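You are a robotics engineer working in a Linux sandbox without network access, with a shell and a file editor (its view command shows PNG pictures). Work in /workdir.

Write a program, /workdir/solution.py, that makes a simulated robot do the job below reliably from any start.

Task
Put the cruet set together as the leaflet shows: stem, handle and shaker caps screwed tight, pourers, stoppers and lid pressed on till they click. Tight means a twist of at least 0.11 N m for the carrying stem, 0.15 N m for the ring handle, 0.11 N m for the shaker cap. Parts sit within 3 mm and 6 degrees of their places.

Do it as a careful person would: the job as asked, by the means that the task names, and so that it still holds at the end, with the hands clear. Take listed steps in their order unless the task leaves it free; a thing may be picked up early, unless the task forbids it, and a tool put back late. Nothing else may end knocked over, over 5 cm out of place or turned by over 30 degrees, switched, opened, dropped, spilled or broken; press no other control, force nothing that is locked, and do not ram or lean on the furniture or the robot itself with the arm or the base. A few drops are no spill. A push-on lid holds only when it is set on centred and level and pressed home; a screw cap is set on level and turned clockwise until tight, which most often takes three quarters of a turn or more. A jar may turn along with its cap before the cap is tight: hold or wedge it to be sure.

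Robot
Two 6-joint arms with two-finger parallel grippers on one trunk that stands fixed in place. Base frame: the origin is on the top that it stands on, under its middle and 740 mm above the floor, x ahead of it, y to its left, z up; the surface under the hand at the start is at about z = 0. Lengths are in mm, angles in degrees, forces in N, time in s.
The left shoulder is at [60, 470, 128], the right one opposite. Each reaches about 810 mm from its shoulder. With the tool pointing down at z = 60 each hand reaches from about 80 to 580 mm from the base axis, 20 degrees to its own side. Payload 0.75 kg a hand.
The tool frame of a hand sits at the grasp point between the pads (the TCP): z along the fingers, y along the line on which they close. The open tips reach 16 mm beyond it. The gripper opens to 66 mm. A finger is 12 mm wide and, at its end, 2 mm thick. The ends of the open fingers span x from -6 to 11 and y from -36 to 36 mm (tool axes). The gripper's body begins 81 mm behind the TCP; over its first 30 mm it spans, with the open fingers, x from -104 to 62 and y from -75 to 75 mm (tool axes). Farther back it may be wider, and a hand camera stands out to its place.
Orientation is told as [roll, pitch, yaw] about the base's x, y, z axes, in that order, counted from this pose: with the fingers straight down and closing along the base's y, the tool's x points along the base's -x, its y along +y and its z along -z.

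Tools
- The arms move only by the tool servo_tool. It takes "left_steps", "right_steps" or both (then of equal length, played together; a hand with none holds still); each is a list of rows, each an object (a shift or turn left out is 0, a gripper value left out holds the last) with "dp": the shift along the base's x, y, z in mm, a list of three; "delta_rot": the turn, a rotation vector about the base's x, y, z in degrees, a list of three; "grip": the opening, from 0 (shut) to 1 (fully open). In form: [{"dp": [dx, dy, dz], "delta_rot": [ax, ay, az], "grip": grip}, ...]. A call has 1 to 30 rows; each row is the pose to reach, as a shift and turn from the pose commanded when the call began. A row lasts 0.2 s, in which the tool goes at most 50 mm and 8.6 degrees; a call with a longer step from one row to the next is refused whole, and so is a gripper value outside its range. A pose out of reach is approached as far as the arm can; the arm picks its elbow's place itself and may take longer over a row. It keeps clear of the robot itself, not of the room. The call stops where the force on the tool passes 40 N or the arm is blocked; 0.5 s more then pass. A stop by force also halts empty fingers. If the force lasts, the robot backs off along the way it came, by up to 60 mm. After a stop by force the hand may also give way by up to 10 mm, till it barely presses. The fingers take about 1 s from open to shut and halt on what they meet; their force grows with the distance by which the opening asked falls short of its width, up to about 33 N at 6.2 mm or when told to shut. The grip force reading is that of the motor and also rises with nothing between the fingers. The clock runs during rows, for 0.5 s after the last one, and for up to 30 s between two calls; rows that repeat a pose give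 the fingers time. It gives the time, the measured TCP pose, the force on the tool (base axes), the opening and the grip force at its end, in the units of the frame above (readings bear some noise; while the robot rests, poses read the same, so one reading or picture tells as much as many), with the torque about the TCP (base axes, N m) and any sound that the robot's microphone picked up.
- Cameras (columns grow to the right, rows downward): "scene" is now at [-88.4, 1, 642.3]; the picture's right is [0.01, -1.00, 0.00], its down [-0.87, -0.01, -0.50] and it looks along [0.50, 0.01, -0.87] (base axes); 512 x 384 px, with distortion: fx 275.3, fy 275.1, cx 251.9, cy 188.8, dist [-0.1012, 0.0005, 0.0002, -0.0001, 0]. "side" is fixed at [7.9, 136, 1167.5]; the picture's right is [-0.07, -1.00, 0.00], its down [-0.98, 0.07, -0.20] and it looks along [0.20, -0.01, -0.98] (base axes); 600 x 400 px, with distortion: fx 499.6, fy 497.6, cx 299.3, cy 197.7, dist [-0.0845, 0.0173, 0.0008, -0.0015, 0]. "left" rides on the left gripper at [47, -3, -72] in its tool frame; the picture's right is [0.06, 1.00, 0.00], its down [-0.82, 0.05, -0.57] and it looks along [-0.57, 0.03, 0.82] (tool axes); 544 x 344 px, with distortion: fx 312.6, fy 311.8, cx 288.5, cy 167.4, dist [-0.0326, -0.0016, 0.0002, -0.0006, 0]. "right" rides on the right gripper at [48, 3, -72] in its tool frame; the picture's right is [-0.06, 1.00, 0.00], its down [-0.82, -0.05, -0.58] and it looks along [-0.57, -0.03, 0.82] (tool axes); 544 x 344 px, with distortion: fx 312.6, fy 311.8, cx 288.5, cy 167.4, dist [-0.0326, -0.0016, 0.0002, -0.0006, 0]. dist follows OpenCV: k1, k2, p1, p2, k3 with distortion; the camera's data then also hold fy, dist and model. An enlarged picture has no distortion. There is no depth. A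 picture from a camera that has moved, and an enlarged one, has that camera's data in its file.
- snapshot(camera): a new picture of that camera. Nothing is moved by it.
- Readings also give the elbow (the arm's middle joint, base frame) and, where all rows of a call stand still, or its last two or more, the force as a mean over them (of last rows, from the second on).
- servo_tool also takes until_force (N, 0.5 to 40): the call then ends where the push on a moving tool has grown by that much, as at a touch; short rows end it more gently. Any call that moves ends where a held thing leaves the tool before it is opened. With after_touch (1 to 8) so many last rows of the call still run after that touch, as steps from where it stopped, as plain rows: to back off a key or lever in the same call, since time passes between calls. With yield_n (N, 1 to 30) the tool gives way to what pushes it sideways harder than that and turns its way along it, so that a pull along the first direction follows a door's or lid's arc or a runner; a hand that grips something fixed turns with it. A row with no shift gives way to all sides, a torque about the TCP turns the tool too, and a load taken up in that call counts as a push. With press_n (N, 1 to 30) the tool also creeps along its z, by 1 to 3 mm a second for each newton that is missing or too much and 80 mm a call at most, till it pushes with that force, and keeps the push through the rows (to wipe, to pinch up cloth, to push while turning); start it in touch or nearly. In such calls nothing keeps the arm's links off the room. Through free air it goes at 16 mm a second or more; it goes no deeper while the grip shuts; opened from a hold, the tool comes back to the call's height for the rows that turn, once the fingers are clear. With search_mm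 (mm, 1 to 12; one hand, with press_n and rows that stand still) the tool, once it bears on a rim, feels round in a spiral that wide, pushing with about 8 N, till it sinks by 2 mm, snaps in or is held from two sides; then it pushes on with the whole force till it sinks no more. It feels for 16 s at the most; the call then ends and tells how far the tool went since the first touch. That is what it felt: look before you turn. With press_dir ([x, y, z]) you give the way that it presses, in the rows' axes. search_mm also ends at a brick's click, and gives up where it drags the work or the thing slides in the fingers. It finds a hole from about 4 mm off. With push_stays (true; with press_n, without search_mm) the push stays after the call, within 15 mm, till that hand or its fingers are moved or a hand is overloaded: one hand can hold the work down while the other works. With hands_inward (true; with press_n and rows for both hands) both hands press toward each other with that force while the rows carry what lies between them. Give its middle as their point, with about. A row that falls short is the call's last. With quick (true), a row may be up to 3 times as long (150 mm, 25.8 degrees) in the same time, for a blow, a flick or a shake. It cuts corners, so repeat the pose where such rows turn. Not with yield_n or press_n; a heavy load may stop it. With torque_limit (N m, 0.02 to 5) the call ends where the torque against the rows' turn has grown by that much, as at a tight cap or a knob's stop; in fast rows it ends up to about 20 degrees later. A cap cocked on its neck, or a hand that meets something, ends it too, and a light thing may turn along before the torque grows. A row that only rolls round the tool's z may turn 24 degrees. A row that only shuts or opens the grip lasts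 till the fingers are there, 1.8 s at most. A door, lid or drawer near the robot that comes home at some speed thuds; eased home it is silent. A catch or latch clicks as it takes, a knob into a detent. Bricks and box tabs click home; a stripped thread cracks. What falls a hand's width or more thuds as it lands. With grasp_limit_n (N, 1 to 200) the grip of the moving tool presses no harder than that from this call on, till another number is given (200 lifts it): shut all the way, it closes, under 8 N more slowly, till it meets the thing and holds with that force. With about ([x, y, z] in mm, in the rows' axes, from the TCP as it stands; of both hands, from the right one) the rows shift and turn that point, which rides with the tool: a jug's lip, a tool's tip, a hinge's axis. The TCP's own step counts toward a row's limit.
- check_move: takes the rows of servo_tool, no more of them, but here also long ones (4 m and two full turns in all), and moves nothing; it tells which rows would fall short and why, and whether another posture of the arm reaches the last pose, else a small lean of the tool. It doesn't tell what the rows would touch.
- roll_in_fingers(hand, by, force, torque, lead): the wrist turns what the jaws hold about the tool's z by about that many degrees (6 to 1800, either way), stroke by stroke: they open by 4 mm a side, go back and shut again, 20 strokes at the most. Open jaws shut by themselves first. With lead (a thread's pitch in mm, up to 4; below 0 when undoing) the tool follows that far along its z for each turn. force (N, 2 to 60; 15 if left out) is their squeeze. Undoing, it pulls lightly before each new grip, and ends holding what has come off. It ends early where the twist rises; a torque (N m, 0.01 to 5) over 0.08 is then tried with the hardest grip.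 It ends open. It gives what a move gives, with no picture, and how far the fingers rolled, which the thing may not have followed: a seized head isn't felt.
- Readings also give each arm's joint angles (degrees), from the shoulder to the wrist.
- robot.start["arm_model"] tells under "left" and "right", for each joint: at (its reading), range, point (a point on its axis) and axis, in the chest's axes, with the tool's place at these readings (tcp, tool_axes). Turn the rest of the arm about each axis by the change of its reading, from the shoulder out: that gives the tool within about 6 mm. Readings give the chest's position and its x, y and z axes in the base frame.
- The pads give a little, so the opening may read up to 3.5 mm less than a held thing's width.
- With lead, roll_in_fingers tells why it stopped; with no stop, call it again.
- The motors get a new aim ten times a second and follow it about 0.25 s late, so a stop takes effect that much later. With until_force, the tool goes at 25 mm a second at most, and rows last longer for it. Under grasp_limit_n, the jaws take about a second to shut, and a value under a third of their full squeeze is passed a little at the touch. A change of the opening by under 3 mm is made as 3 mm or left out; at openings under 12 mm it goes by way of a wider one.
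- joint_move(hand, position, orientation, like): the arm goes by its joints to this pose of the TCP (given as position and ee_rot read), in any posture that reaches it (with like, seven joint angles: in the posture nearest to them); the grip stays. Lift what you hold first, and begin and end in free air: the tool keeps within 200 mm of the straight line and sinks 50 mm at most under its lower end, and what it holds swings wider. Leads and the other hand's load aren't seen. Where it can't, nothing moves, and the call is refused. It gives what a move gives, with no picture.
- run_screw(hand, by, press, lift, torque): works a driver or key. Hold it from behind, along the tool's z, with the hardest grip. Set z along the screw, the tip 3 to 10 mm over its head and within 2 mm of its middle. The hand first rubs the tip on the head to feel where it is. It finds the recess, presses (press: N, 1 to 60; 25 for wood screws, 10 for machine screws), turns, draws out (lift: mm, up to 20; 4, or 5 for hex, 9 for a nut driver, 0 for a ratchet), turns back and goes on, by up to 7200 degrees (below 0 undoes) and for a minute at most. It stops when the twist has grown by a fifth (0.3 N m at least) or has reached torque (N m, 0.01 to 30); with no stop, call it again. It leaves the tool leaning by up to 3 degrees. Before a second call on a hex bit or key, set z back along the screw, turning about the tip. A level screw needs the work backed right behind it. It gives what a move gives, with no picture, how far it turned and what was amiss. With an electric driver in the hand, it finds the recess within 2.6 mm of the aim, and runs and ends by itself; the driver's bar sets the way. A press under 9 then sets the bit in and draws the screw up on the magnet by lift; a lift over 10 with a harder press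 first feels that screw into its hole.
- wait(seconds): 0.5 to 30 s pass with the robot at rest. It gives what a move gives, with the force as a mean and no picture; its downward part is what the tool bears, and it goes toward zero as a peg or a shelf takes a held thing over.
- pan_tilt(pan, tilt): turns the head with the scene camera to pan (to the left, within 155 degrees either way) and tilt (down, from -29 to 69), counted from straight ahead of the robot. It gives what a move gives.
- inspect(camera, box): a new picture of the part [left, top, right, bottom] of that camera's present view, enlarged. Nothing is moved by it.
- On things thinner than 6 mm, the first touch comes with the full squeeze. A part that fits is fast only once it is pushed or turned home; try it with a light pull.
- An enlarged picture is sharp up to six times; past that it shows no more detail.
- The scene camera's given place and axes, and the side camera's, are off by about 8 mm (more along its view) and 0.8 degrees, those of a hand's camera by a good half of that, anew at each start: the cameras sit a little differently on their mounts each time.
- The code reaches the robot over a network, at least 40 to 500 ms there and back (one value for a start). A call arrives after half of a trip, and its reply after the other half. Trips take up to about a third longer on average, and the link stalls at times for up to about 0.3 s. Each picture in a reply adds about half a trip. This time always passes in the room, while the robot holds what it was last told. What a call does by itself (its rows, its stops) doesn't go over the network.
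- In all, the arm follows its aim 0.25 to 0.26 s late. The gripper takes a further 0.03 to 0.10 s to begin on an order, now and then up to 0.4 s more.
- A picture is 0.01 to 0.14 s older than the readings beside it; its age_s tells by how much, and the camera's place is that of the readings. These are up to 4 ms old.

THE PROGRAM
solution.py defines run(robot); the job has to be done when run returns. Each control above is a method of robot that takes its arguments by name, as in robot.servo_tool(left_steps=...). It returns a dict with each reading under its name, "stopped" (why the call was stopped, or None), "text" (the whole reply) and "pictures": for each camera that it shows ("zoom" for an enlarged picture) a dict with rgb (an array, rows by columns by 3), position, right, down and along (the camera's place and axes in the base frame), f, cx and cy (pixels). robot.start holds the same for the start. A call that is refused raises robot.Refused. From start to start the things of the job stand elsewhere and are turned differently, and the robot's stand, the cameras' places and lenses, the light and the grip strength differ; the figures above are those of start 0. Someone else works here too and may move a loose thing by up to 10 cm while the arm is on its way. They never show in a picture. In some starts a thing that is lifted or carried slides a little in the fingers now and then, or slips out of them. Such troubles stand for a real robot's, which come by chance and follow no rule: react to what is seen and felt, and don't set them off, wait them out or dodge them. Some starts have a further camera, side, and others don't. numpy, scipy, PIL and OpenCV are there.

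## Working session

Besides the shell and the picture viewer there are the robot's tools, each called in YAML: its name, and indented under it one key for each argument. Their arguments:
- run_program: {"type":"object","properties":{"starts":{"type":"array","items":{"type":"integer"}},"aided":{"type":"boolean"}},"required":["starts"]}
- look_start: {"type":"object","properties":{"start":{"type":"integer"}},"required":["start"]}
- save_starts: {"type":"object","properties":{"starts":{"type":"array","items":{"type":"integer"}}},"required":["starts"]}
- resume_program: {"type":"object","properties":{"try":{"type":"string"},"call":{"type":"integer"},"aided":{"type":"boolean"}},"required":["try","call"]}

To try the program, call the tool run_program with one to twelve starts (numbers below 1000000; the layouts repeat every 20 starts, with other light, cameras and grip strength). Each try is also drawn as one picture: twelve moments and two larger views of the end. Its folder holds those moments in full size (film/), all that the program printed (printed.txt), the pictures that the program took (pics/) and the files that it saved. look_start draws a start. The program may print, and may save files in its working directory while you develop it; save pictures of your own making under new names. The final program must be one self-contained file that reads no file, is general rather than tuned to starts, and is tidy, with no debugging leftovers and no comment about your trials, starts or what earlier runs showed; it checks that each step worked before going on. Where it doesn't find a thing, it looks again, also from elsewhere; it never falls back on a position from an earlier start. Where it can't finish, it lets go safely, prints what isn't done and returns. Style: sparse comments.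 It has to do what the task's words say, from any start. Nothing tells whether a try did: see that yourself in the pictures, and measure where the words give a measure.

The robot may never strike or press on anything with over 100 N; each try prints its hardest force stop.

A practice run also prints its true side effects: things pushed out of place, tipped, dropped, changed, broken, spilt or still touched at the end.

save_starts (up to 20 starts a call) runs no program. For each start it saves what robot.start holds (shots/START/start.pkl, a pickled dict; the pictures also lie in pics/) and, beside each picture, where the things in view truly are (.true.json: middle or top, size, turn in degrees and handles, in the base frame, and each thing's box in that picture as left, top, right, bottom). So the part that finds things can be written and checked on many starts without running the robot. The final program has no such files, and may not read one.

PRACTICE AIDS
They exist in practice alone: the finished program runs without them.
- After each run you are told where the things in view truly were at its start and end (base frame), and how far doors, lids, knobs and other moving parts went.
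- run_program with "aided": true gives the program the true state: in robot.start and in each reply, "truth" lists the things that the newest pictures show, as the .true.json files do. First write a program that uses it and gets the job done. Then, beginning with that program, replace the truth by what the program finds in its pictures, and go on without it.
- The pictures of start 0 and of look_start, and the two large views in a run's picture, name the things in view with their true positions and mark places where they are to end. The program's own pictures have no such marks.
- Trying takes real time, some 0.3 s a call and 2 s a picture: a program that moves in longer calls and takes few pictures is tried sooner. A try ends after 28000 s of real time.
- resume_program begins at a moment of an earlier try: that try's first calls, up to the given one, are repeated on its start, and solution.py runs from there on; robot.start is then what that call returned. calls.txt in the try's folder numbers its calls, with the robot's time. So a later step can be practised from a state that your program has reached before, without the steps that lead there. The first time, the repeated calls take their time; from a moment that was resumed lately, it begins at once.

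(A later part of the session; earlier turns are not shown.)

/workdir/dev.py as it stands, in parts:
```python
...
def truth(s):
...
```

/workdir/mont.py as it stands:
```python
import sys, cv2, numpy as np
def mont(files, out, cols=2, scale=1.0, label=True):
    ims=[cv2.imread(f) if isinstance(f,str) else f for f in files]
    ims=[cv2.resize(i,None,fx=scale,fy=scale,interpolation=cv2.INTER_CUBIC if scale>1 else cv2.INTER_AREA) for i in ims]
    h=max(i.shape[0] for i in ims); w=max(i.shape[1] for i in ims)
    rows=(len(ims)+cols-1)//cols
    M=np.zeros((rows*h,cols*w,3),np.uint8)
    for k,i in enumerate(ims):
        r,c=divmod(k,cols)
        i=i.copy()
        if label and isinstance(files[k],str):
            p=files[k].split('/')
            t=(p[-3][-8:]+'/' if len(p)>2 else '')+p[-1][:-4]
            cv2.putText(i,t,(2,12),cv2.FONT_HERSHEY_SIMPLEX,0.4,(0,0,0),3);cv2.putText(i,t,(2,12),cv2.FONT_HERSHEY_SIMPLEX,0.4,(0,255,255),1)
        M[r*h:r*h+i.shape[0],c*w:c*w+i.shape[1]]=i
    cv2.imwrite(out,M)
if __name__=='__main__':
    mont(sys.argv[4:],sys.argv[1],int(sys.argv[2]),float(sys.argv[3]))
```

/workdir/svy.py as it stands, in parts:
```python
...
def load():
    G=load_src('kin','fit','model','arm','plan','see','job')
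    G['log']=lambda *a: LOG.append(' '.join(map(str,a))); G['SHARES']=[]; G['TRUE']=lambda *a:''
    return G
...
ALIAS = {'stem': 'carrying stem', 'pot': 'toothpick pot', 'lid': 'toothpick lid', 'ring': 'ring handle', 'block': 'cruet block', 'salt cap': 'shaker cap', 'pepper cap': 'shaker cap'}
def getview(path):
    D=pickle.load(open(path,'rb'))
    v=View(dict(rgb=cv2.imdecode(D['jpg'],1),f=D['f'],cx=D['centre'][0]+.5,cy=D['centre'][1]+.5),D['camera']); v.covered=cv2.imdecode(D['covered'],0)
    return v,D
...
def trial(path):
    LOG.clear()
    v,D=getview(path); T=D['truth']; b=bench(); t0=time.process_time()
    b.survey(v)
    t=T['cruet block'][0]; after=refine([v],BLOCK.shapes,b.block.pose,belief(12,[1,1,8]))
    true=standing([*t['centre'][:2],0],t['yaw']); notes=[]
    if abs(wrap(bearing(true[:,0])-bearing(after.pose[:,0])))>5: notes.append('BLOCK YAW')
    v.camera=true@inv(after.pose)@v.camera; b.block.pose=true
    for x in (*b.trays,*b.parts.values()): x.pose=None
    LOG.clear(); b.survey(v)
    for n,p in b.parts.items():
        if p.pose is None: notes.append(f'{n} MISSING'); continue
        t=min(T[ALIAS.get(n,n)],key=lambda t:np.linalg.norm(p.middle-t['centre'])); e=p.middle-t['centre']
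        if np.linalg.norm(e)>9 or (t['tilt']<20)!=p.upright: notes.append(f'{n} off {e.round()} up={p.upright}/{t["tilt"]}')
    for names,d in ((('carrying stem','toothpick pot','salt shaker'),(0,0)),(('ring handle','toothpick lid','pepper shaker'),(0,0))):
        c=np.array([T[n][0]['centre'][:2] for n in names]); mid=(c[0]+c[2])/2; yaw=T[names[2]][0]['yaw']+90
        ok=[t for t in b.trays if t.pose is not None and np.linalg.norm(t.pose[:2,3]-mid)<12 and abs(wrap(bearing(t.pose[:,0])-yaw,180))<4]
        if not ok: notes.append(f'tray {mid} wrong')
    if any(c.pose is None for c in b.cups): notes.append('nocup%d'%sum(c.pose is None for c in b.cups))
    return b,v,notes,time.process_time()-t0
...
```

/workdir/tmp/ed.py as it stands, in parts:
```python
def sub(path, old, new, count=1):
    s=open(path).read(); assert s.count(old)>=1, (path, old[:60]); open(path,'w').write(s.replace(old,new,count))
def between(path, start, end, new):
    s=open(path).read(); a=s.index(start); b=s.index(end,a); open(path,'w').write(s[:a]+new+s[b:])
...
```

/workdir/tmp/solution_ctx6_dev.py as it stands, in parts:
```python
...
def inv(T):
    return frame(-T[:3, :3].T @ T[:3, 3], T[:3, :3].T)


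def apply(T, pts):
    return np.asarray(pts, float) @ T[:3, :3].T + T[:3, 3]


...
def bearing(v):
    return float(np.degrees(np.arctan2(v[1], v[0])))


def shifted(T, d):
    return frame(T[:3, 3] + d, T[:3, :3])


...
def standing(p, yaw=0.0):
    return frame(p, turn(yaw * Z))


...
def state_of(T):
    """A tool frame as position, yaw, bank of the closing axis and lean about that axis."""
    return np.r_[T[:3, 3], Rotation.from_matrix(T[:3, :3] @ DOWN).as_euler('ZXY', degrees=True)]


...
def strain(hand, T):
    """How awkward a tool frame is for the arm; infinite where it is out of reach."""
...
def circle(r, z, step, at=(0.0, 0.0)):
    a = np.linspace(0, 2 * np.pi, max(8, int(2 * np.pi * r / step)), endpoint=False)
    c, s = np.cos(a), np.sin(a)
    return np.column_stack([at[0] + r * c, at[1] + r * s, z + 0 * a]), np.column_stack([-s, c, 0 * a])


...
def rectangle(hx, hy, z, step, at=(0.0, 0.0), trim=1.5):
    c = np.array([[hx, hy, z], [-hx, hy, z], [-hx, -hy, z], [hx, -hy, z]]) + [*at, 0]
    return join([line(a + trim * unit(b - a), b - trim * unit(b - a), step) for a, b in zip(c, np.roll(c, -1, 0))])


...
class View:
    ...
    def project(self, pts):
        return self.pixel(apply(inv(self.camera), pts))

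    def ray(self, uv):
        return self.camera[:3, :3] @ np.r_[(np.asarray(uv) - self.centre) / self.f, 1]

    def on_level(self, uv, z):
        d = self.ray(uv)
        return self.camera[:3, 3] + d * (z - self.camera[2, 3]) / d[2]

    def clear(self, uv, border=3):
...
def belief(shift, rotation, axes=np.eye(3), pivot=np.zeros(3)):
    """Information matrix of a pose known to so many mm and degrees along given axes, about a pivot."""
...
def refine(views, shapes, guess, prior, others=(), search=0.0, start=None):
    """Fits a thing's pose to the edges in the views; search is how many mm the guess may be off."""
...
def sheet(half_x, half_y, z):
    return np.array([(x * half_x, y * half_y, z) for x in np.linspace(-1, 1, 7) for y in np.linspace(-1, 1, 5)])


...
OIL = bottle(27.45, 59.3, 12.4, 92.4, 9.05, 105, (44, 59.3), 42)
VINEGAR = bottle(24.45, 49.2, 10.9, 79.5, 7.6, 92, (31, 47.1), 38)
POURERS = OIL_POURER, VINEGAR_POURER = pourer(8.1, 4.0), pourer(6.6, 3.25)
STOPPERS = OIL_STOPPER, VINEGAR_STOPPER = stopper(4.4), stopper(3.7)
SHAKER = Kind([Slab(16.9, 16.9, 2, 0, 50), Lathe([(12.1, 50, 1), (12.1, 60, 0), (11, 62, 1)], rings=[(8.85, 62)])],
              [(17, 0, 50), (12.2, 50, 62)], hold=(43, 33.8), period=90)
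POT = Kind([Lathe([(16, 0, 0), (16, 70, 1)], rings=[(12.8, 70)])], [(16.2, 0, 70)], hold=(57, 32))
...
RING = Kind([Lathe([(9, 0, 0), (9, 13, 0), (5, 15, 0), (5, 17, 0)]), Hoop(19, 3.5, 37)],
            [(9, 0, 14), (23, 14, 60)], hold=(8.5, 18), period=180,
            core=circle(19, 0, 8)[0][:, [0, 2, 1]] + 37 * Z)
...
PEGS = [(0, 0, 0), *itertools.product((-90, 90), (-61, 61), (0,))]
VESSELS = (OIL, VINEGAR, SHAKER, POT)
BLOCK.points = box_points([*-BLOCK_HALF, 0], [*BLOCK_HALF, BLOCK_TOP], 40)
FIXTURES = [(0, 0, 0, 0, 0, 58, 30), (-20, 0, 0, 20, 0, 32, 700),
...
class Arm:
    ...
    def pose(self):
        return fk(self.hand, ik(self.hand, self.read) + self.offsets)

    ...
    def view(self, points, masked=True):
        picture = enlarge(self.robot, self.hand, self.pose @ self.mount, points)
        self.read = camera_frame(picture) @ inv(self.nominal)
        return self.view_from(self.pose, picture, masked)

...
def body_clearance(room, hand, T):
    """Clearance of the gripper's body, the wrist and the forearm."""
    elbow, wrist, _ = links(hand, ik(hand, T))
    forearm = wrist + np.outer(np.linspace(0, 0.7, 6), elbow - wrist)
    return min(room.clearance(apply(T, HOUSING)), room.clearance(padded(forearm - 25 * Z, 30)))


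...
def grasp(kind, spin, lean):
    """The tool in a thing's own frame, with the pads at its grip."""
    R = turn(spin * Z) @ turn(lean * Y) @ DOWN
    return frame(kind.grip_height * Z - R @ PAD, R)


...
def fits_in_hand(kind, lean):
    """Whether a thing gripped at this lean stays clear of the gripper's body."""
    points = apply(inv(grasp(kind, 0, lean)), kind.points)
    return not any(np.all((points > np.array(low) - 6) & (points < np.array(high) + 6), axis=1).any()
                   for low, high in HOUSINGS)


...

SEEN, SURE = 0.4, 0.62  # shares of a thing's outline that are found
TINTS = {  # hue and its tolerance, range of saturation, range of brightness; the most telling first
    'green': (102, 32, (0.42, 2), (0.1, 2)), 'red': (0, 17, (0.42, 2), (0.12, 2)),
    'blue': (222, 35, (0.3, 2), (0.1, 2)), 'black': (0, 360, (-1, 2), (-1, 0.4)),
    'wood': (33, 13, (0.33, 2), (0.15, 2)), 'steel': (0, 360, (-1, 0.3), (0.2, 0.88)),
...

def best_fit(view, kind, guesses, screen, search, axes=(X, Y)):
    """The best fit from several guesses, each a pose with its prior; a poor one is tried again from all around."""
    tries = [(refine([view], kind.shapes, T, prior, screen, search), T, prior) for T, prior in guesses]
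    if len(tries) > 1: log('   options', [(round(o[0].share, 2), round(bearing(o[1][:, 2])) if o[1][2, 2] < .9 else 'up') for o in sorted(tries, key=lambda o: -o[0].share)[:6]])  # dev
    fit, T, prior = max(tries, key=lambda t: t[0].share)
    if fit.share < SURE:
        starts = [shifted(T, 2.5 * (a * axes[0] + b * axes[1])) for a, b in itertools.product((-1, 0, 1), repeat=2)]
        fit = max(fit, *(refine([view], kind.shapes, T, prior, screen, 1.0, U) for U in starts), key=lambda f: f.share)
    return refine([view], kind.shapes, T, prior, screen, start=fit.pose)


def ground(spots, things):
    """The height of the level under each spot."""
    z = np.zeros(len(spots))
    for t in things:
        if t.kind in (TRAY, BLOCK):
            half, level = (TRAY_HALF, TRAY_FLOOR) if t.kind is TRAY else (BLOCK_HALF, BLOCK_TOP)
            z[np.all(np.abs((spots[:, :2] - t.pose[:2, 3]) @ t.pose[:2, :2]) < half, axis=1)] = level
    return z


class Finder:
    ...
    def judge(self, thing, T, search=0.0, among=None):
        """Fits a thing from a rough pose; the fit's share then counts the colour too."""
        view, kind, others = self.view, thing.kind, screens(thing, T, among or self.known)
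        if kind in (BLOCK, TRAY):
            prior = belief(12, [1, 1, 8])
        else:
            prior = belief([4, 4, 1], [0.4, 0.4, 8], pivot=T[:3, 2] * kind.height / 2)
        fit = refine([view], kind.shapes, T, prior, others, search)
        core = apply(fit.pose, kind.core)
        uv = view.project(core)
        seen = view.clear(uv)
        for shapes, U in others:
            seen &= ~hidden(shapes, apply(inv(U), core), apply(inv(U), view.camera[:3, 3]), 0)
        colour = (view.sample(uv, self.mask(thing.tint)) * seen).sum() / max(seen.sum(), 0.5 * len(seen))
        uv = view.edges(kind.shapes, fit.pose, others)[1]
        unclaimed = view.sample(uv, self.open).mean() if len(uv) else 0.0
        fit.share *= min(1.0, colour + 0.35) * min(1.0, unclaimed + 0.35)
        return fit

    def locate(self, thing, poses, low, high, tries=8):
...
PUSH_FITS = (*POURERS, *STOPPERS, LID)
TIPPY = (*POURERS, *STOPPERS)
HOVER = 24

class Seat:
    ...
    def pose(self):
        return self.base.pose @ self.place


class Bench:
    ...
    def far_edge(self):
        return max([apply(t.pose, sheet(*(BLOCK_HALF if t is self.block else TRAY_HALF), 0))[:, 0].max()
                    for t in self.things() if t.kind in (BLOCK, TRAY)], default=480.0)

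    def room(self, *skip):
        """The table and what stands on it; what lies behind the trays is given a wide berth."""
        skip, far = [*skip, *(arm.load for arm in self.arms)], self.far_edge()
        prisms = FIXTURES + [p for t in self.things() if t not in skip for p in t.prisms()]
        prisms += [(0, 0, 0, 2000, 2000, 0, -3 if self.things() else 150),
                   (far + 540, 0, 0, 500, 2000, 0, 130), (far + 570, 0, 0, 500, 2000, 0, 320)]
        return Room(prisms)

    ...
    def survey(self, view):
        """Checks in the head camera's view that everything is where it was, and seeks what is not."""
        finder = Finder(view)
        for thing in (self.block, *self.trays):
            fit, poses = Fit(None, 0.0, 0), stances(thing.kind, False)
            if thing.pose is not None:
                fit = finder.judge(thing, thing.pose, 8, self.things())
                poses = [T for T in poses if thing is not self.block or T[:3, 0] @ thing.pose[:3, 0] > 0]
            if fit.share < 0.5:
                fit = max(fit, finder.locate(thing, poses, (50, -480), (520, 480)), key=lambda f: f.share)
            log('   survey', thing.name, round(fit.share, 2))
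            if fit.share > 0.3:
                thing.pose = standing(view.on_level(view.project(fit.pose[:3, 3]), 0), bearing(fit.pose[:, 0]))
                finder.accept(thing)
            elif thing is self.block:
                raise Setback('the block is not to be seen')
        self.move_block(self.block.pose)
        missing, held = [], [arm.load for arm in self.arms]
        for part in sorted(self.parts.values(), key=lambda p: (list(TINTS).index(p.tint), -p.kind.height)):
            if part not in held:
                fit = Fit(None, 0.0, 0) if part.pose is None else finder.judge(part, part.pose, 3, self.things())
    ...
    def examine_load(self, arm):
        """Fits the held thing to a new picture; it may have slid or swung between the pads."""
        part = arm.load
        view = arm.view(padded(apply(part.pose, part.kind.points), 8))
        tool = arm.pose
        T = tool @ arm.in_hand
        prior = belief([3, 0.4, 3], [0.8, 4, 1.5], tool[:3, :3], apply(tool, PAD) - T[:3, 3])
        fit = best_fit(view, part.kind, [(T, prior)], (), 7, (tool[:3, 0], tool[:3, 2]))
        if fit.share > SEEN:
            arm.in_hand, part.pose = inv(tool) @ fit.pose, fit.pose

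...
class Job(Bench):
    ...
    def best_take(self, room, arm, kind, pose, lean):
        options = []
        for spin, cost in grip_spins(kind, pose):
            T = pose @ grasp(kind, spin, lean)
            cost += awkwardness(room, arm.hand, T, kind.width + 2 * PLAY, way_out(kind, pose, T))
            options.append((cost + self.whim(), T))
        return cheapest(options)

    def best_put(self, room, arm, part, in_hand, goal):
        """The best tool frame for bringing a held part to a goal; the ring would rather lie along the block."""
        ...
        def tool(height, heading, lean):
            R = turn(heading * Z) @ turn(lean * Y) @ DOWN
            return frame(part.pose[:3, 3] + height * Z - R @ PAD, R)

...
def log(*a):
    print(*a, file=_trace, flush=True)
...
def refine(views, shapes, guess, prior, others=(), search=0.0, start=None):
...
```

```bash
cd /workdir && cat tmp/ed.py && cat > tmp/x.py <<'EOF'
exec(open('/workdir/tmp/ed.py').read())
sub(S,"SEEN, SURE = 0.4, 0.62","GONE, SEEN, SURE = 0.2, 0.36, 0.62")
sub(S,"'blue': (222, 35, (0.3, 2), (0.1, 2))","'blue': (222, 35, (0.13, 2), (0.1, 2))")
between(S,"def best_fit(","def ground(",'''def best_fit(view, kind, guesses, screen, search):
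    """The best fit from several guesses, each a pose with its prior; a poor one is tried again from all around."""
    tries = [(refine([view], kind.shapes, T, prior, screen, search), T, prior) for T, prior in guesses]
    if len(tries) > 1: log('   options', [(round(o[0].share, 2), round(bearing(o[1][:, 2])) if abs(o[1][2, 2]) < .9 else round(o[1][2, 2])) for o in sorted(tries, key=lambda o: -o[0].share)[:6]])  # dev
    fit, T, prior = max(tries, key=lambda t: t[0].share)
    around = np.r_[[0 * Z], view.camera[:3, :3].T, -view.camera[:3, :3].T]
    for k, step in enumerate((2.5, 2, 4, 1.5)):
        starts = [shifted(fit.pose if k else T, step * d) for d in around if fit.share < SURE]
        fit = max([fit] + [refine([view], kind.shapes, T, prior, screen, 1.0, U) for U in starts], key=lambda f: f.share)
    return refine([view], kind.shapes, T, prior, screen, start=fit.pose)


''')
sub(J,"fit = best_fit(view, part.kind, [(T, prior)], (), 7, (tool[:3, 0], tool[:3, 2]))","fit = best_fit(view, part.kind, [(T, prior)], (), 7)")
sub(S,'''            prior = belief(12, [1, 1, 8])
''','''            prior = belief(12, [1, 1, 8])
            for _ in range(2):
                T = view.on_table(refine([view], kind.shapes, T, prior, others, 14).pose)
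''')
sub(F,'''    def on_level(self, uv, z):
        d = self.ray(uv)
        return self.camera[:3, 3] + d * (z - self.camera[2, 3]) / d[2]
''','''    def on_table(self, T):
        """A fitted pose moved along the line of sight till it stands on the table."""
        eye = self.camera[:3, 3]
        return standing(eye + (T[:3, 3] - eye) * eye[2] / (eye[2] - T[2, 3]), bearing(T[:, 0]))
''')
sub(F,'''    def ray(self, uv):
        return self.camera[:3, :3] @ np.r_[(np.asarray(uv) - self.centre) / self.f, 1]

''','')
sub(J,"thing.pose = standing(view.on_level(view.project(fit.pose[:3, 3]), 0), bearing(fit.pose[:, 0]))","thing.pose = view.on_table(fit.pose)")
sub(J,"            if fit.share < 0.5:\n                fit = max(fit, finder.locate","            if fit.share < 0.7:\n                fit = max(fit, finder.locate")
sub(S,"        fit.share *= min(1.0, colour + 0.35) * min(1.0, unclaimed + 0.35)\n","        fit.share *= min(1.0, colour + 0.35) * min(1.0, unclaimed + 0.35)\n        fit.share *= 0.8 if T[2, 2] < 0.9 and kind not in TIPPY else 1\n")
sub(J,"TIPPY = (*POURERS, *STOPPERS)\n","")
sub(M,"VESSELS = (OIL, VINEGAR, SHAKER, POT)\n","VESSELS, TIPPY = (OIL, VINEGAR, SHAKER, POT), (*POURERS, *STOPPERS)\n")
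EOF
python3 - < tmp/x.py; grep -n "on_level\|\.ray(" src/*.py; sed -i "s/np.linalg.norm(t.pose\[:2,3\]-mid)<12/np.linalg.norm(t.pose[:2,3]-mid)<22/" svy.py; sed -i "s/    if any(c.pose is None for c in b.cups).*/    notes+=[l.strip() for l in LOG if 'survey tray' in l and float(l.split()[-1])<0.8]/" svy.py; sed -i 's/<0.62\]/<0.55]/' svy.py
(python3 svy.py 0 2 > tmp/o0.txt 2>&1 & python3 svy.py 1 2 > tmp/o1.txt 2>&1; wait); sort tmp/o0.txt tmp/o1.txt | cut -c1-330 | grep -v '\[\] \[\]'
```

```text
def sub(path, old, new, count=1):
    s=open(path).read(); assert s.count(old)>=1, (path, old[:60]); open(path,'w').write(s.replace(old,new,count))
def between(path, start, end, new):
    s=open(path).read(); a=s.index(start); b=s.index(end,a); open(path,'w').write(s[:a]+new+s[b:])
J,A,M,P,S,F,K=[f'/workdir/src/{n}.py' for n in 'job arm model plan see fit kin'.split()]
024_start184 24s [] ['pepper shaker 0.52', 'pepper shaker 0.52']
024_start190 21s [] ['pepper cap 0.46', 'pepper cap 0.46']
024_start196 27s [] ['pepper cap 0.51', 'pepper cap 0.51']
024_start199 30s [] ['oil cruet 0.52', 'oil cruet 0.52']
025_start203 22s [] ['pepper cap 0.45', 'pepper cap 0.45']
025_start205 25s [] ['pepper cap 0.54', 'pepper cap 0.54']
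025_start210 24s [] ['pepper cap 0.52', 'pepper cap 0.52']
```

```bash
cd /workdir && sed -n 80,120p mock.py; cat > offl.py <<'EOF'
"""offline: restore(run, tag) gives a Job from a checkpoint"""
from svy import *
def restore(run,tag):
    class R:
        start=pickle.load(open('/workdir/shots/0/start.pkl','rb'))
    job=Job(R()); S=pickle.load(open(f'/workdir/runs/{run}/cp_{tag}.pkl','rb')); get=lambda n: n and job.parts.get(n,job.block)
    for t,T in zip((job.block,*job.trays,*job.cups),S['flat']): t.pose=T
    for n,s in S['parts'].items(): p=job.parts[n]; p.pose,p.base,p.place,p.turned,p.snapped,p.done=s[0],get(s[1]),*s[2:]
    for a,s in zip(job.arms,S['arms']): a.offsets,a.mount,a.nominal=s[:3]
    return job
EOF
cat > tmp/x.py <<'EOF'
from offl import *
job=restore('024_start184','ring'); p=job.parts['ring']; room=job.room(p); print(p.pose[:3,3],bearing(p.pose[:,0]),p.seat.pose[:3,3],job.far_edge())
for arm in job.arms:
  for lean in range(-35,45,5):
    if not fits_in_hand(RING,lean): print(arm.hand,lean,'nofit'); continue
    c,take=job.best_take(room,arm,RING,p.pose,lean); c2,put=job.best_put(room,arm,p,inv(take)@p.pose,p.seat.pose)
    print(arm.hand,lean,round(c,1),[(round(strain(arm.hand,p.pose@grasp(RING,s,lean)),1),round(body_clearance(room,arm.hand,p.pose@grasp(RING,s,lean)))) for s in (0,180)],round(c2,1),state_of(put)[3:].round())
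EOF
python3 - < tmp/x.py
```

```text
    exec(compile(open(path).read(), path, 'exec'), G)
    return G
def trial(s, seed=None, show=3.5):
    G = load(); r = make(G, s, seed); lines = []; G['log'] = lambda *a: lines.append(a); G['checkpoint'] = lambda *a: 0; G['print'] = lambda *a: 0
    t0 = time.process_time()
    try: G['run'](r)
    except Exception: print(traceback.format_exc()[-900:])
    out = []
    for a in lines:
        if a[0] == 'CHOOSE' and a[3] > show: out.append(f'{a[1]}({a[2][0]},{a[5]:.0f}) {a[3]:.0f}' + (f' VIA {a[7][0][:2].round()} (direct {a[4]})' if a[7] else ''))
        if a[0] == 'SCREW' and (a[4] or a[2] > 7): out.append(f'SCREW {a[1]} {a[2]} {a[3][0]} lean {a[4]} {[int(h - l) for h, l in a[5]]}')
        if a[0] == 'PRESS' and a[2] > show: out.append(f'PRESS {a[1]} {a[2]} {a[4][2]:.0f}')
        if a[0] == 'SETBACK': out.append(f'!!{a[1]}')
    print(s, seed, f't={r.t:.0f} calls={r.calls} pics={r.pics} cpu={time.process_time() - t0:.0f}', '; '.join(out), flush=True)
[ 424.99 -192.7     3.92] 89.54771647247306 [358.85 -18.25 155.  ] 464.1226664764836
left -35 inf [(inf, 4), (inf, 0)] 0.6 [-89.  -0. -35.]
left -30 inf [(inf, 4), (inf, 3)] 0.7 [-89.   0. -30.]
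left -25 inf [(inf, 4), (inf, 3)] 1.1 [-89.   0. -25.]
left -20 inf [(inf, 4), (inf, 4)] 3.2 [-89.   0. -20.]
left -15 inf [(inf, 4), (inf, 4)] inf [-89.   0. -15.]
left -10 inf [(inf, 4), (inf, 4)] inf [-89.  -0. -10.]
left -5 inf [(inf, 4), (inf, 4)] inf [-89.   0.  -5.]
left 0 inf [(inf, 4), (inf, 4)] inf [-89.   0.   0.]
left 5 inf [(inf, 4), (inf, 4)] inf [-89.   0.   5.]
left 10 inf [(inf, 4), (inf, 4)] inf [-89.   0.  10.]
left 15 inf [(inf, 3), (inf, 4)] inf [-89.   0.  15.]
left 20 inf [(inf, -3), (inf, 4)] 2.3 [91.  0. 20.]
left 25 inf [(inf, -3), (inf, 4)] 1.5 [91.  0. 25.]
left 30 inf [(inf, -4), (inf, 4)] 1.1 [91.  0. 30.]
left 35 inf [(inf, -7), (inf, 4)] 0.9 [91.  0. 35.]
left 40 inf [(inf, -17), (inf, 0)] 0.7 [91.  0. 40.]
right -35 inf [(0.0, 4), (0.4, 0)] 0.6 [ 91.   0. -35.]
right -30 inf [(0.0, 4), (0.4, 3)] 0.6 [ 91.   0. -30.]
right -25 inf [(0.0, 4), (0.3, 3)] 0.6 [ 91.  -0. -25.]
right -20 inf [(0.0, 4), (0.3, 4)] 0.9 [ 91.   0. -20.]
right -15 inf [(0.0, 4), (0.3, 4)] 1.4 [ 91.   0. -15.]
right -10 inf [(0.0, 4), (0.2, 4)] 8.7 [ 61.   0. -10.]
right -5 inf [(0.0, 4), (0.2, 4)] inf [-89.   0.  -5.]
right 0 inf [(0.0, 4), (0.1, 4)] inf [-89.   0.   0.]
right 5 inf [(0.0, 4), (0.1, 4)] inf [-89.   0.   5.]
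right 10 inf [(0.0, 4), (0.0, 4)] 9.2 [-104.    0.   10.]
right 15 inf [(0.0, 3), (0.0, 4)] 1.7 [-89.   0.  15.]
right 20 inf [(0.0, -3), (0.0, 4)] 1.2 [-89.   0.  20.]
right 25 inf [(0.0, -3), (0.0, 4)] 0.9 [-89.   0.  25.]
right 30 inf [(0.0, -4), (0.0, 4)] 0.8 [-89.   0.  30.]
right 35 inf [(0.0, -7), (0.0, 4)] 0.7 [-89.   0.  35.]
right 40 inf [(0.0, -17), (0.0, 0)] 0.6 [-89.   0.  40.]
```

```bash
cd /workdir && cat > tmp/x.py <<'EOF'
from svy import *
import json
from dev import truth
for s in range(20):
    T=truth(s); L=[t for t in T if t['name']=='leaflet']; C=[t for t in T if 'shirt' in t['name']]
    st=[t for t in T if t['name']=='carrying stem'][0]; rg=[t for t in T if t['name']=='ring handle'][0]; sh=[t for t in T if t['name']=='salt shaker'][0]
    far=max(st['centre'][0],rg['centre'][0])+45
    others={t['name'] for t in T}-{'leaflet','parts tray','shaker cap','oil pourer','oil stopper','vinegar pourer','vinegar stopper','salt shaker','pepper shaker',*ALIAS.values(),'oil cruet','vinegar cruet'}
    out=f'{s} far {far} '
    for t in L[:1]:
        c=apply(standing([*t['centre'][:2],0],t['yaw']),sheet(t['size'][0]/2,t['size'][1]/2,0)); out+=f"leaflet {t['centre']} {t['size']} {t['yaw']} near {c[:,0].min()-far:.0f} y {c[:,1].min():.0f}..{c[:,1].max():.0f}"
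    for t in C[:1]: out+=f" cloth {t['centre']} {t['size']}"
    print(out,others)
v,D=getview('/workdir/runs/024_start187/fits/s0054.pkl'); t=D['truth'].get('leaflet') or getview('/workdir/runs/024_start187/fits/s0160.pkl')[1]['truth']['leaflet']; t=t[0]
T=standing([*t['centre'][:2],0],t['yaw']); im=v.rgb[...,::-1].copy()
for lean,col in ((15,(0,0,255)),(25,(0,255,0)),(35,(255,0,0))):
    for sx in (-1,1):
        P=np.array([[sx*210,-96.5+z*np.tan(np.radians(lean)),z] for z in range(0,265,10)])
        for u in v.project(apply(T,P)): cv2.circle(im,tuple(int(a) for a in u),2,col,-1)
for u in v.project(apply(T,rectangle(210,96.5,0,10)[0])): cv2.circle(im,tuple(int(a) for a in u),1,(255,0,255),-1)
cv2.imwrite('tmp/a.png',cv2.resize(im[:300,:800],None,fx=1.5,fy=1.5))
EOF
python3 - < tmp/x.py
```

```text
0 far 422.0  set()
1 far 429.0  set()
2 far 525.0  set()
3 far 315.0  set()
4 far 476.0  set()
5 far 415.0  set()
6 far 424.0  set()
7 far 424.0  set()
8 far 425.0  set()
9 far 428.0  set()
10 far 318.0  set()
11 far 415.0  set()
12 far 416.0  set()
13 far 465.0  set()
14 far 465.0  set()
15 far 468.0  set()
16 far 421.0  set()
17 far 517.0  set()
18 far 468.0  set()
19 far 413.0  set()
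```

View /workdir/tmp/a.png

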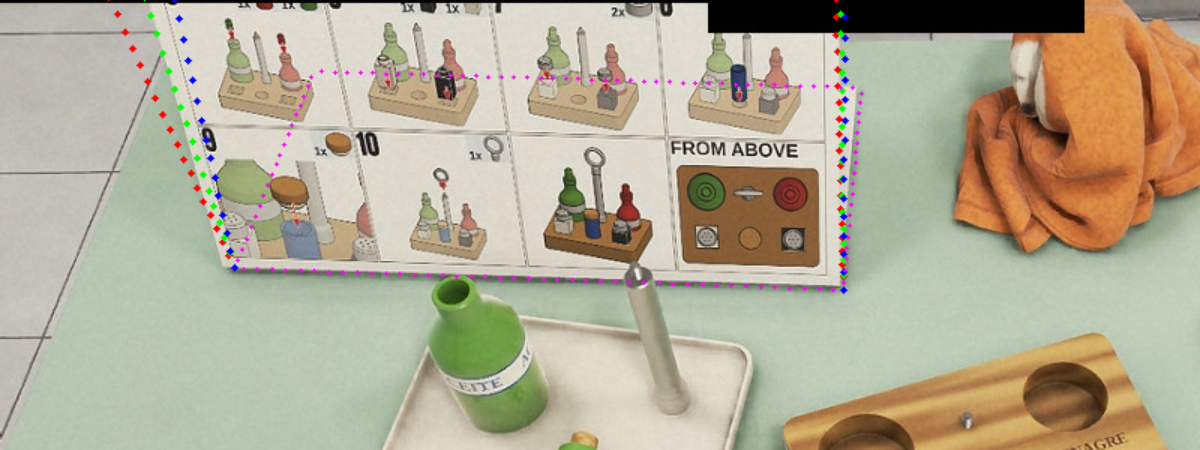

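```bash
cd /workdir && awk '/CHECKPOINT oil_stopper/,0' runs/024_start196/trace.txt | grep -v 'survey' | cut -c1-220 | head -32; python3 showfit.py 024_start196 tmp/a.png 2 1.3 $(awk '/CHECKPOINT oil_stopper/,0' runs/024_start196/trace.txt | grep ' fit ' | awk '{print $2}' | sed -n '1p;2p;5p;7p')
```

```text
CHECKPOINT oil_stopper call 312 t 508.6
#313 t=512.5 servo_tool right n=16 [[67.4, -318.5, 115.9], [-0.2, 1.8, -96.4]]  -> p=[404.4, -362.6, 287.7] r=[1.2, -0.8, 67.0] F=[8.5, 3.5, 5.1] M=[0.02, 0.11, 0.09] w=13.3 g=0.0 
#314 t=516.1 servo_tool right n=15 [[-152.3, -170.5, -53.4], [0.7, 1.9, -89.0]]  -> p=[250.2, -534.1, 240.9] r=[1.5, 0.5, -21.9] F=[5.2, -1.2, 4.1] M=[0.02, 0.11, 0.02] w=13.3 g=0.0 
SURVEY call 320 t 516.1 cpu 1.8 unknown [] off [('oil cruet', '<oil cruet 210,-21 z13-118 y55 t0 err [ 5.4 -1.1 -0.5]>'), ('oil pourer', '<oil pourer 210,-21 z106-143 y107 t0 err [ 5.4 -1.1 -0.3]>'), ('vinegar stopper', 
CHOOSE oil stopper left 121.5 121.5 87 [251.8 239.8  23.2 117.7 -25.   -3.1] False
#321 t=535.4 servo_tool left n=22 [[57.1, -161.6, 6.6], [11.8, 20.7, -147.5]]  -> p=[298.7, 384.7, 245.2] r=[-6.3, 16.0, -129.1] F=[-3.8, 3.3, -4.8] M=[-0.1, -0.03, 0.06] w=35.4 g=0.0 
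#322 t=540.4 servo_tool left n=22 [[-56.6, -150.1, -196.5], [27.6, 18.7, -106.8]]  -> p=[243.5, 233.5, 53.7] r=[-27.1, -2.5, 118.7] F=[0.6, -0.9, 3.7] M=[0.1, 0.11, 0.0] w=35.4 g=0.2 
#323 t=541.4 servo_tool left n=1 [0.7]  -> p=[243.8, 234.6, 51.9] r=[-27.2, -2.5, 118.3] F=[0.9, -3.6, 1.9] M=[0.1, 0.11, 0.02] w=46.3 g=0.1 
   options [(0.77, -62), (0.77, -60), (0.4, 120), (0.33, -40), (0.28, 180), (0.26, -20)]
   fit 52 OIL_STOPPER call 324 share 0.77 n 135 moved [ 0.8  0.4 -2.1 -0.8 -0.4 -1. ] at [252.  252.6   9.8]
   found [ 0.8  0.4 -2.1 -0.8 -0.4 -1. ] <oil stopper 253,243 z2-21 y27 t90 err [ 3.9 -0.  -2. ]>
#325 t=543.4 servo_tool left n=1 [0.4]  -> p=[243.0, 234.6, 51.4] r=[-27.0, -2.6, 118.3] F=[-0.1, -1.9, -0.1] M=[0.05, -0.03, 0.09] w=25.4 g=0.0 
#326 t=544.6 servo_tool left n=3 [[6.7, 4.2, -12.9], [-0.8, -0.3, -0.7]]  -> p=[248.5, 236.0, 40.1] r=[-27.0, -1.7, 117.5] F=[-0.1, -0.4, 2.1] M=[-0.05, 0.08, -0.07] w=25.4 g=0.1 
   settle 0 15.666367214516843 [-0.4 -1.8  0.9]
#327 t=545.8 servo_tool left n=3 [[4.4, 3.3, -10.5], [0.3, 0.0, -0.1]]  -> p=[252.6, 239.3, 29.8] r=[-27.1, -1.7, 117.4] F=[-1.3, -1.1, 7.1] M=[0.1, 0.03, 0.03] w=25.4 g=0.0 
   settle 1 5 [-0.3 -0.4  0.3]
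#328 t=547.0 servo_tool left n=3 [[2.0, 1.1, -4.7], [0.2, 0.1, -0.0]]  -> p=[254.2, 238.9, 29.6] r=[-27.4, -1.6, 117.0] F=[-4.7, -0.8, 16.2] M=[0.18, -0.2, 0.19] w=25.9 g=1.2 
   settle 2 0 [-0.5 -1.7  4.7]
#329 t=548.0 servo_tool left n=2 [[-0.3, 0.9, -2.6], [0.1, 0.4, 0.3]]  -> p=[254.2, 238.8, 29.5] r=[-27.4, -1.4, 117.1] F=[-6.2, 0.1, 20.6] M=[0.17, -0.28, 0.11] w=26.1 g=2.4 
   settle 3 0 [-0.5 -1.8  4.6]
#330 t=549.0 servo_tool left n=2 [[0.3, 0.9, -2.3], [0.4, 0.4, -0.3]]  -> p=[254.4, 238.7, 29.4] r=[-27.4, -1.4, 117.0] F=[-10.4, 1.4, 24.4] M=[0.14, -0.37, 0.29] w=26.3 g=2.0 
   settle 4 0 [-0.3 -1.9  4.5]
#331 t=550.0 servo_tool left n=2 [[0.2, 0.8, -1.7], [0.1, 0.2, 0.2]]  -> p=[254.6, 238.6, 29.3] r=[-27.4, -1.5, 117.0] F=[-10.6, 8.6, 29.2] M=[-0.15, -0.4, 0.0] w=26.4 g=2.7 
   settle 5 0 [-0.1 -2.   4.4]
SETBACK the fingers do not get down to the oil stopper
#332 t=552.4 servo_tool left n=9 [[2.5, -5.3, 81.1], [-1.6, -1.1, 0.2]]  -> p=[256.6, 243.7, 91.5] r=[-26.7, -2.7, 117.9] F=[-1.4, 0.8, -6.5] M=[-0.13, -0.07, 0.0] w=25.4 g=0.0 
#333 t=557.0 servo_tool left n=20 [[54.2, 189.5, 79.8], [-31.9, -25.4, 135.0]]  -> p=[310.4, 427.7, 172.5] r=[-0.9, 15.2, -100.5] F=[-0.6, -0.5, -4.3] M=[0.02, -0.08, -0.11] w=25.4 g=0.1 
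#334 t=561.4 servo_tool left n=19 [[-68.4, 116.5, 67.4], [-10.6, -15.3, 119.3]]  -> p=[244.4, 544.1, 241.4] r=[2.3, 0.8, 20.2] F=[-0.2, -0.6, -4.5] M=[0.08, -0.07, -0.08] w=25.4 g=0.0 
SURVEY call 340 t 561.4 cpu 1.8 unknown [] off [('oil cruet', '<oil cruet 210,-21 z13-118 y55 t0 err [ 5.4 -1.1 -0.5]>'), ('oil pourer', '<oil pourer 210,-21 z106-143 y107 t0 err [ 5.4 -1.1 -0.3]>'), ('vinegar stopper', 
CHOOSE oil stopper left 207.9 207.9 87 [255.3 239.8  21.3 117.7 -25.   -2.1] False
#341 t=580.9 servo_tool left n=23 [[56.5, -160.8, 1.0], [13.4, 20.5, -148.0]]  -> p=[299.9, 386.5, 242.4] r=[-5.8, 16.1, -128.9] F=[-5.1, 3.0, -3.6] M=[-0.02, 0.1, 0.13] w=25.4 g=0.0 
#342 t=585.9 servo_tool left n=22 [[-54.8, -151.1, -196.4], [28.2, 17.6, -107.0]]  -> p=[247.8, 233.4, 51.6] r=[-27.1, -1.7, 117.9] F=[-0.2, -1.8, 3.4] M=[0.1, 0.08, 0.05] w=25.4 g=0.0 
```

View /workdir/tmp/a.png

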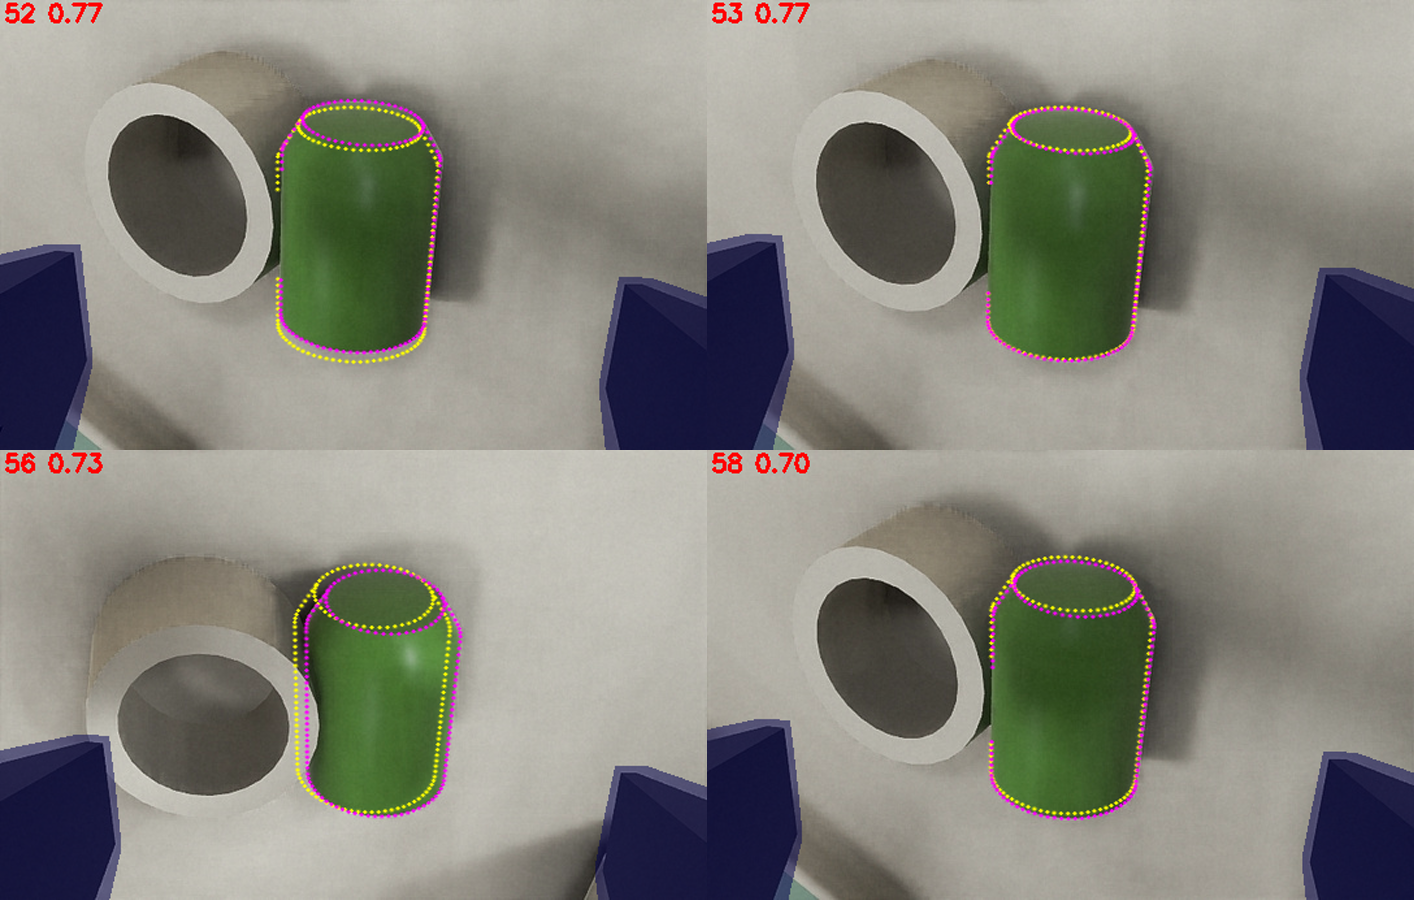

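```bash
cd /workdir && for d in runs/024_start*; do awk '/CHECKPOINT ring/,0' $d/trace.txt | grep -E 'placed|look' | sed -n '1p;$p' | python3 -c "
import sys,re
o=[]
for l in sys.stdin:
    y=re.findall(r'<(\w+) \S+ z\S+ y(-?\d+)',l); o.append(y)
print('$d'[-3:],o)"; done; awk '/CHECKPOINT ring/,0' runs/024_start198/trace.txt | grep -v '^#' | grep -E 'CHOOSE|seated|SCREW' | cut -c1-200
```

```text
181 [[('ring', '90'), ('stem', '-148')], [('ring', '95'), ('block', '-90')]]
183 [[('ring', '-89'), ('stem', '-136')], [('ring', '-86'), ('block', '-89')]]
184 []
185 [[('ring', '-172'), ('stem', '128')], [('ring', '-167'), ('block', '9')]]
186 []
187 [[('ring', '108'), ('stem', '-172')], [('ring', '99'), ('block', '-72')]]
189 [[('ring', '-2'), ('stem', '89')], [('ring', '3'), ('block', '3')]]
190 [[('ring', '-98'), ('stem', '-125')], [('ring', '-94'), ('block', '-95')]]
194 [[('ring', '156'), ('stem', '-158')], [('ring', '162'), ('block', '-24')]]
196 []
198 [[('ring', '65'), ('stem', '142')], [('ring', '45'), ('block', '-8')]]
199 [[('ring', '-98'), ('stem', '179')], [('ring', '-91'), ('block', '-98')]]
CHOOSE ring right 9.5 9.5 15 [ 413.5 -210.9   24.9  -85.8    0.   -15. ] False
   seated ring pecks 1 [0. 0.] [-0.2  0.3  4.1] [-0. -0.  1.]
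SCREW ring 4.2 left 0 [[89.0, -211.0]] [305.   25.2 180.  -71.2   0.  -10. ]
```

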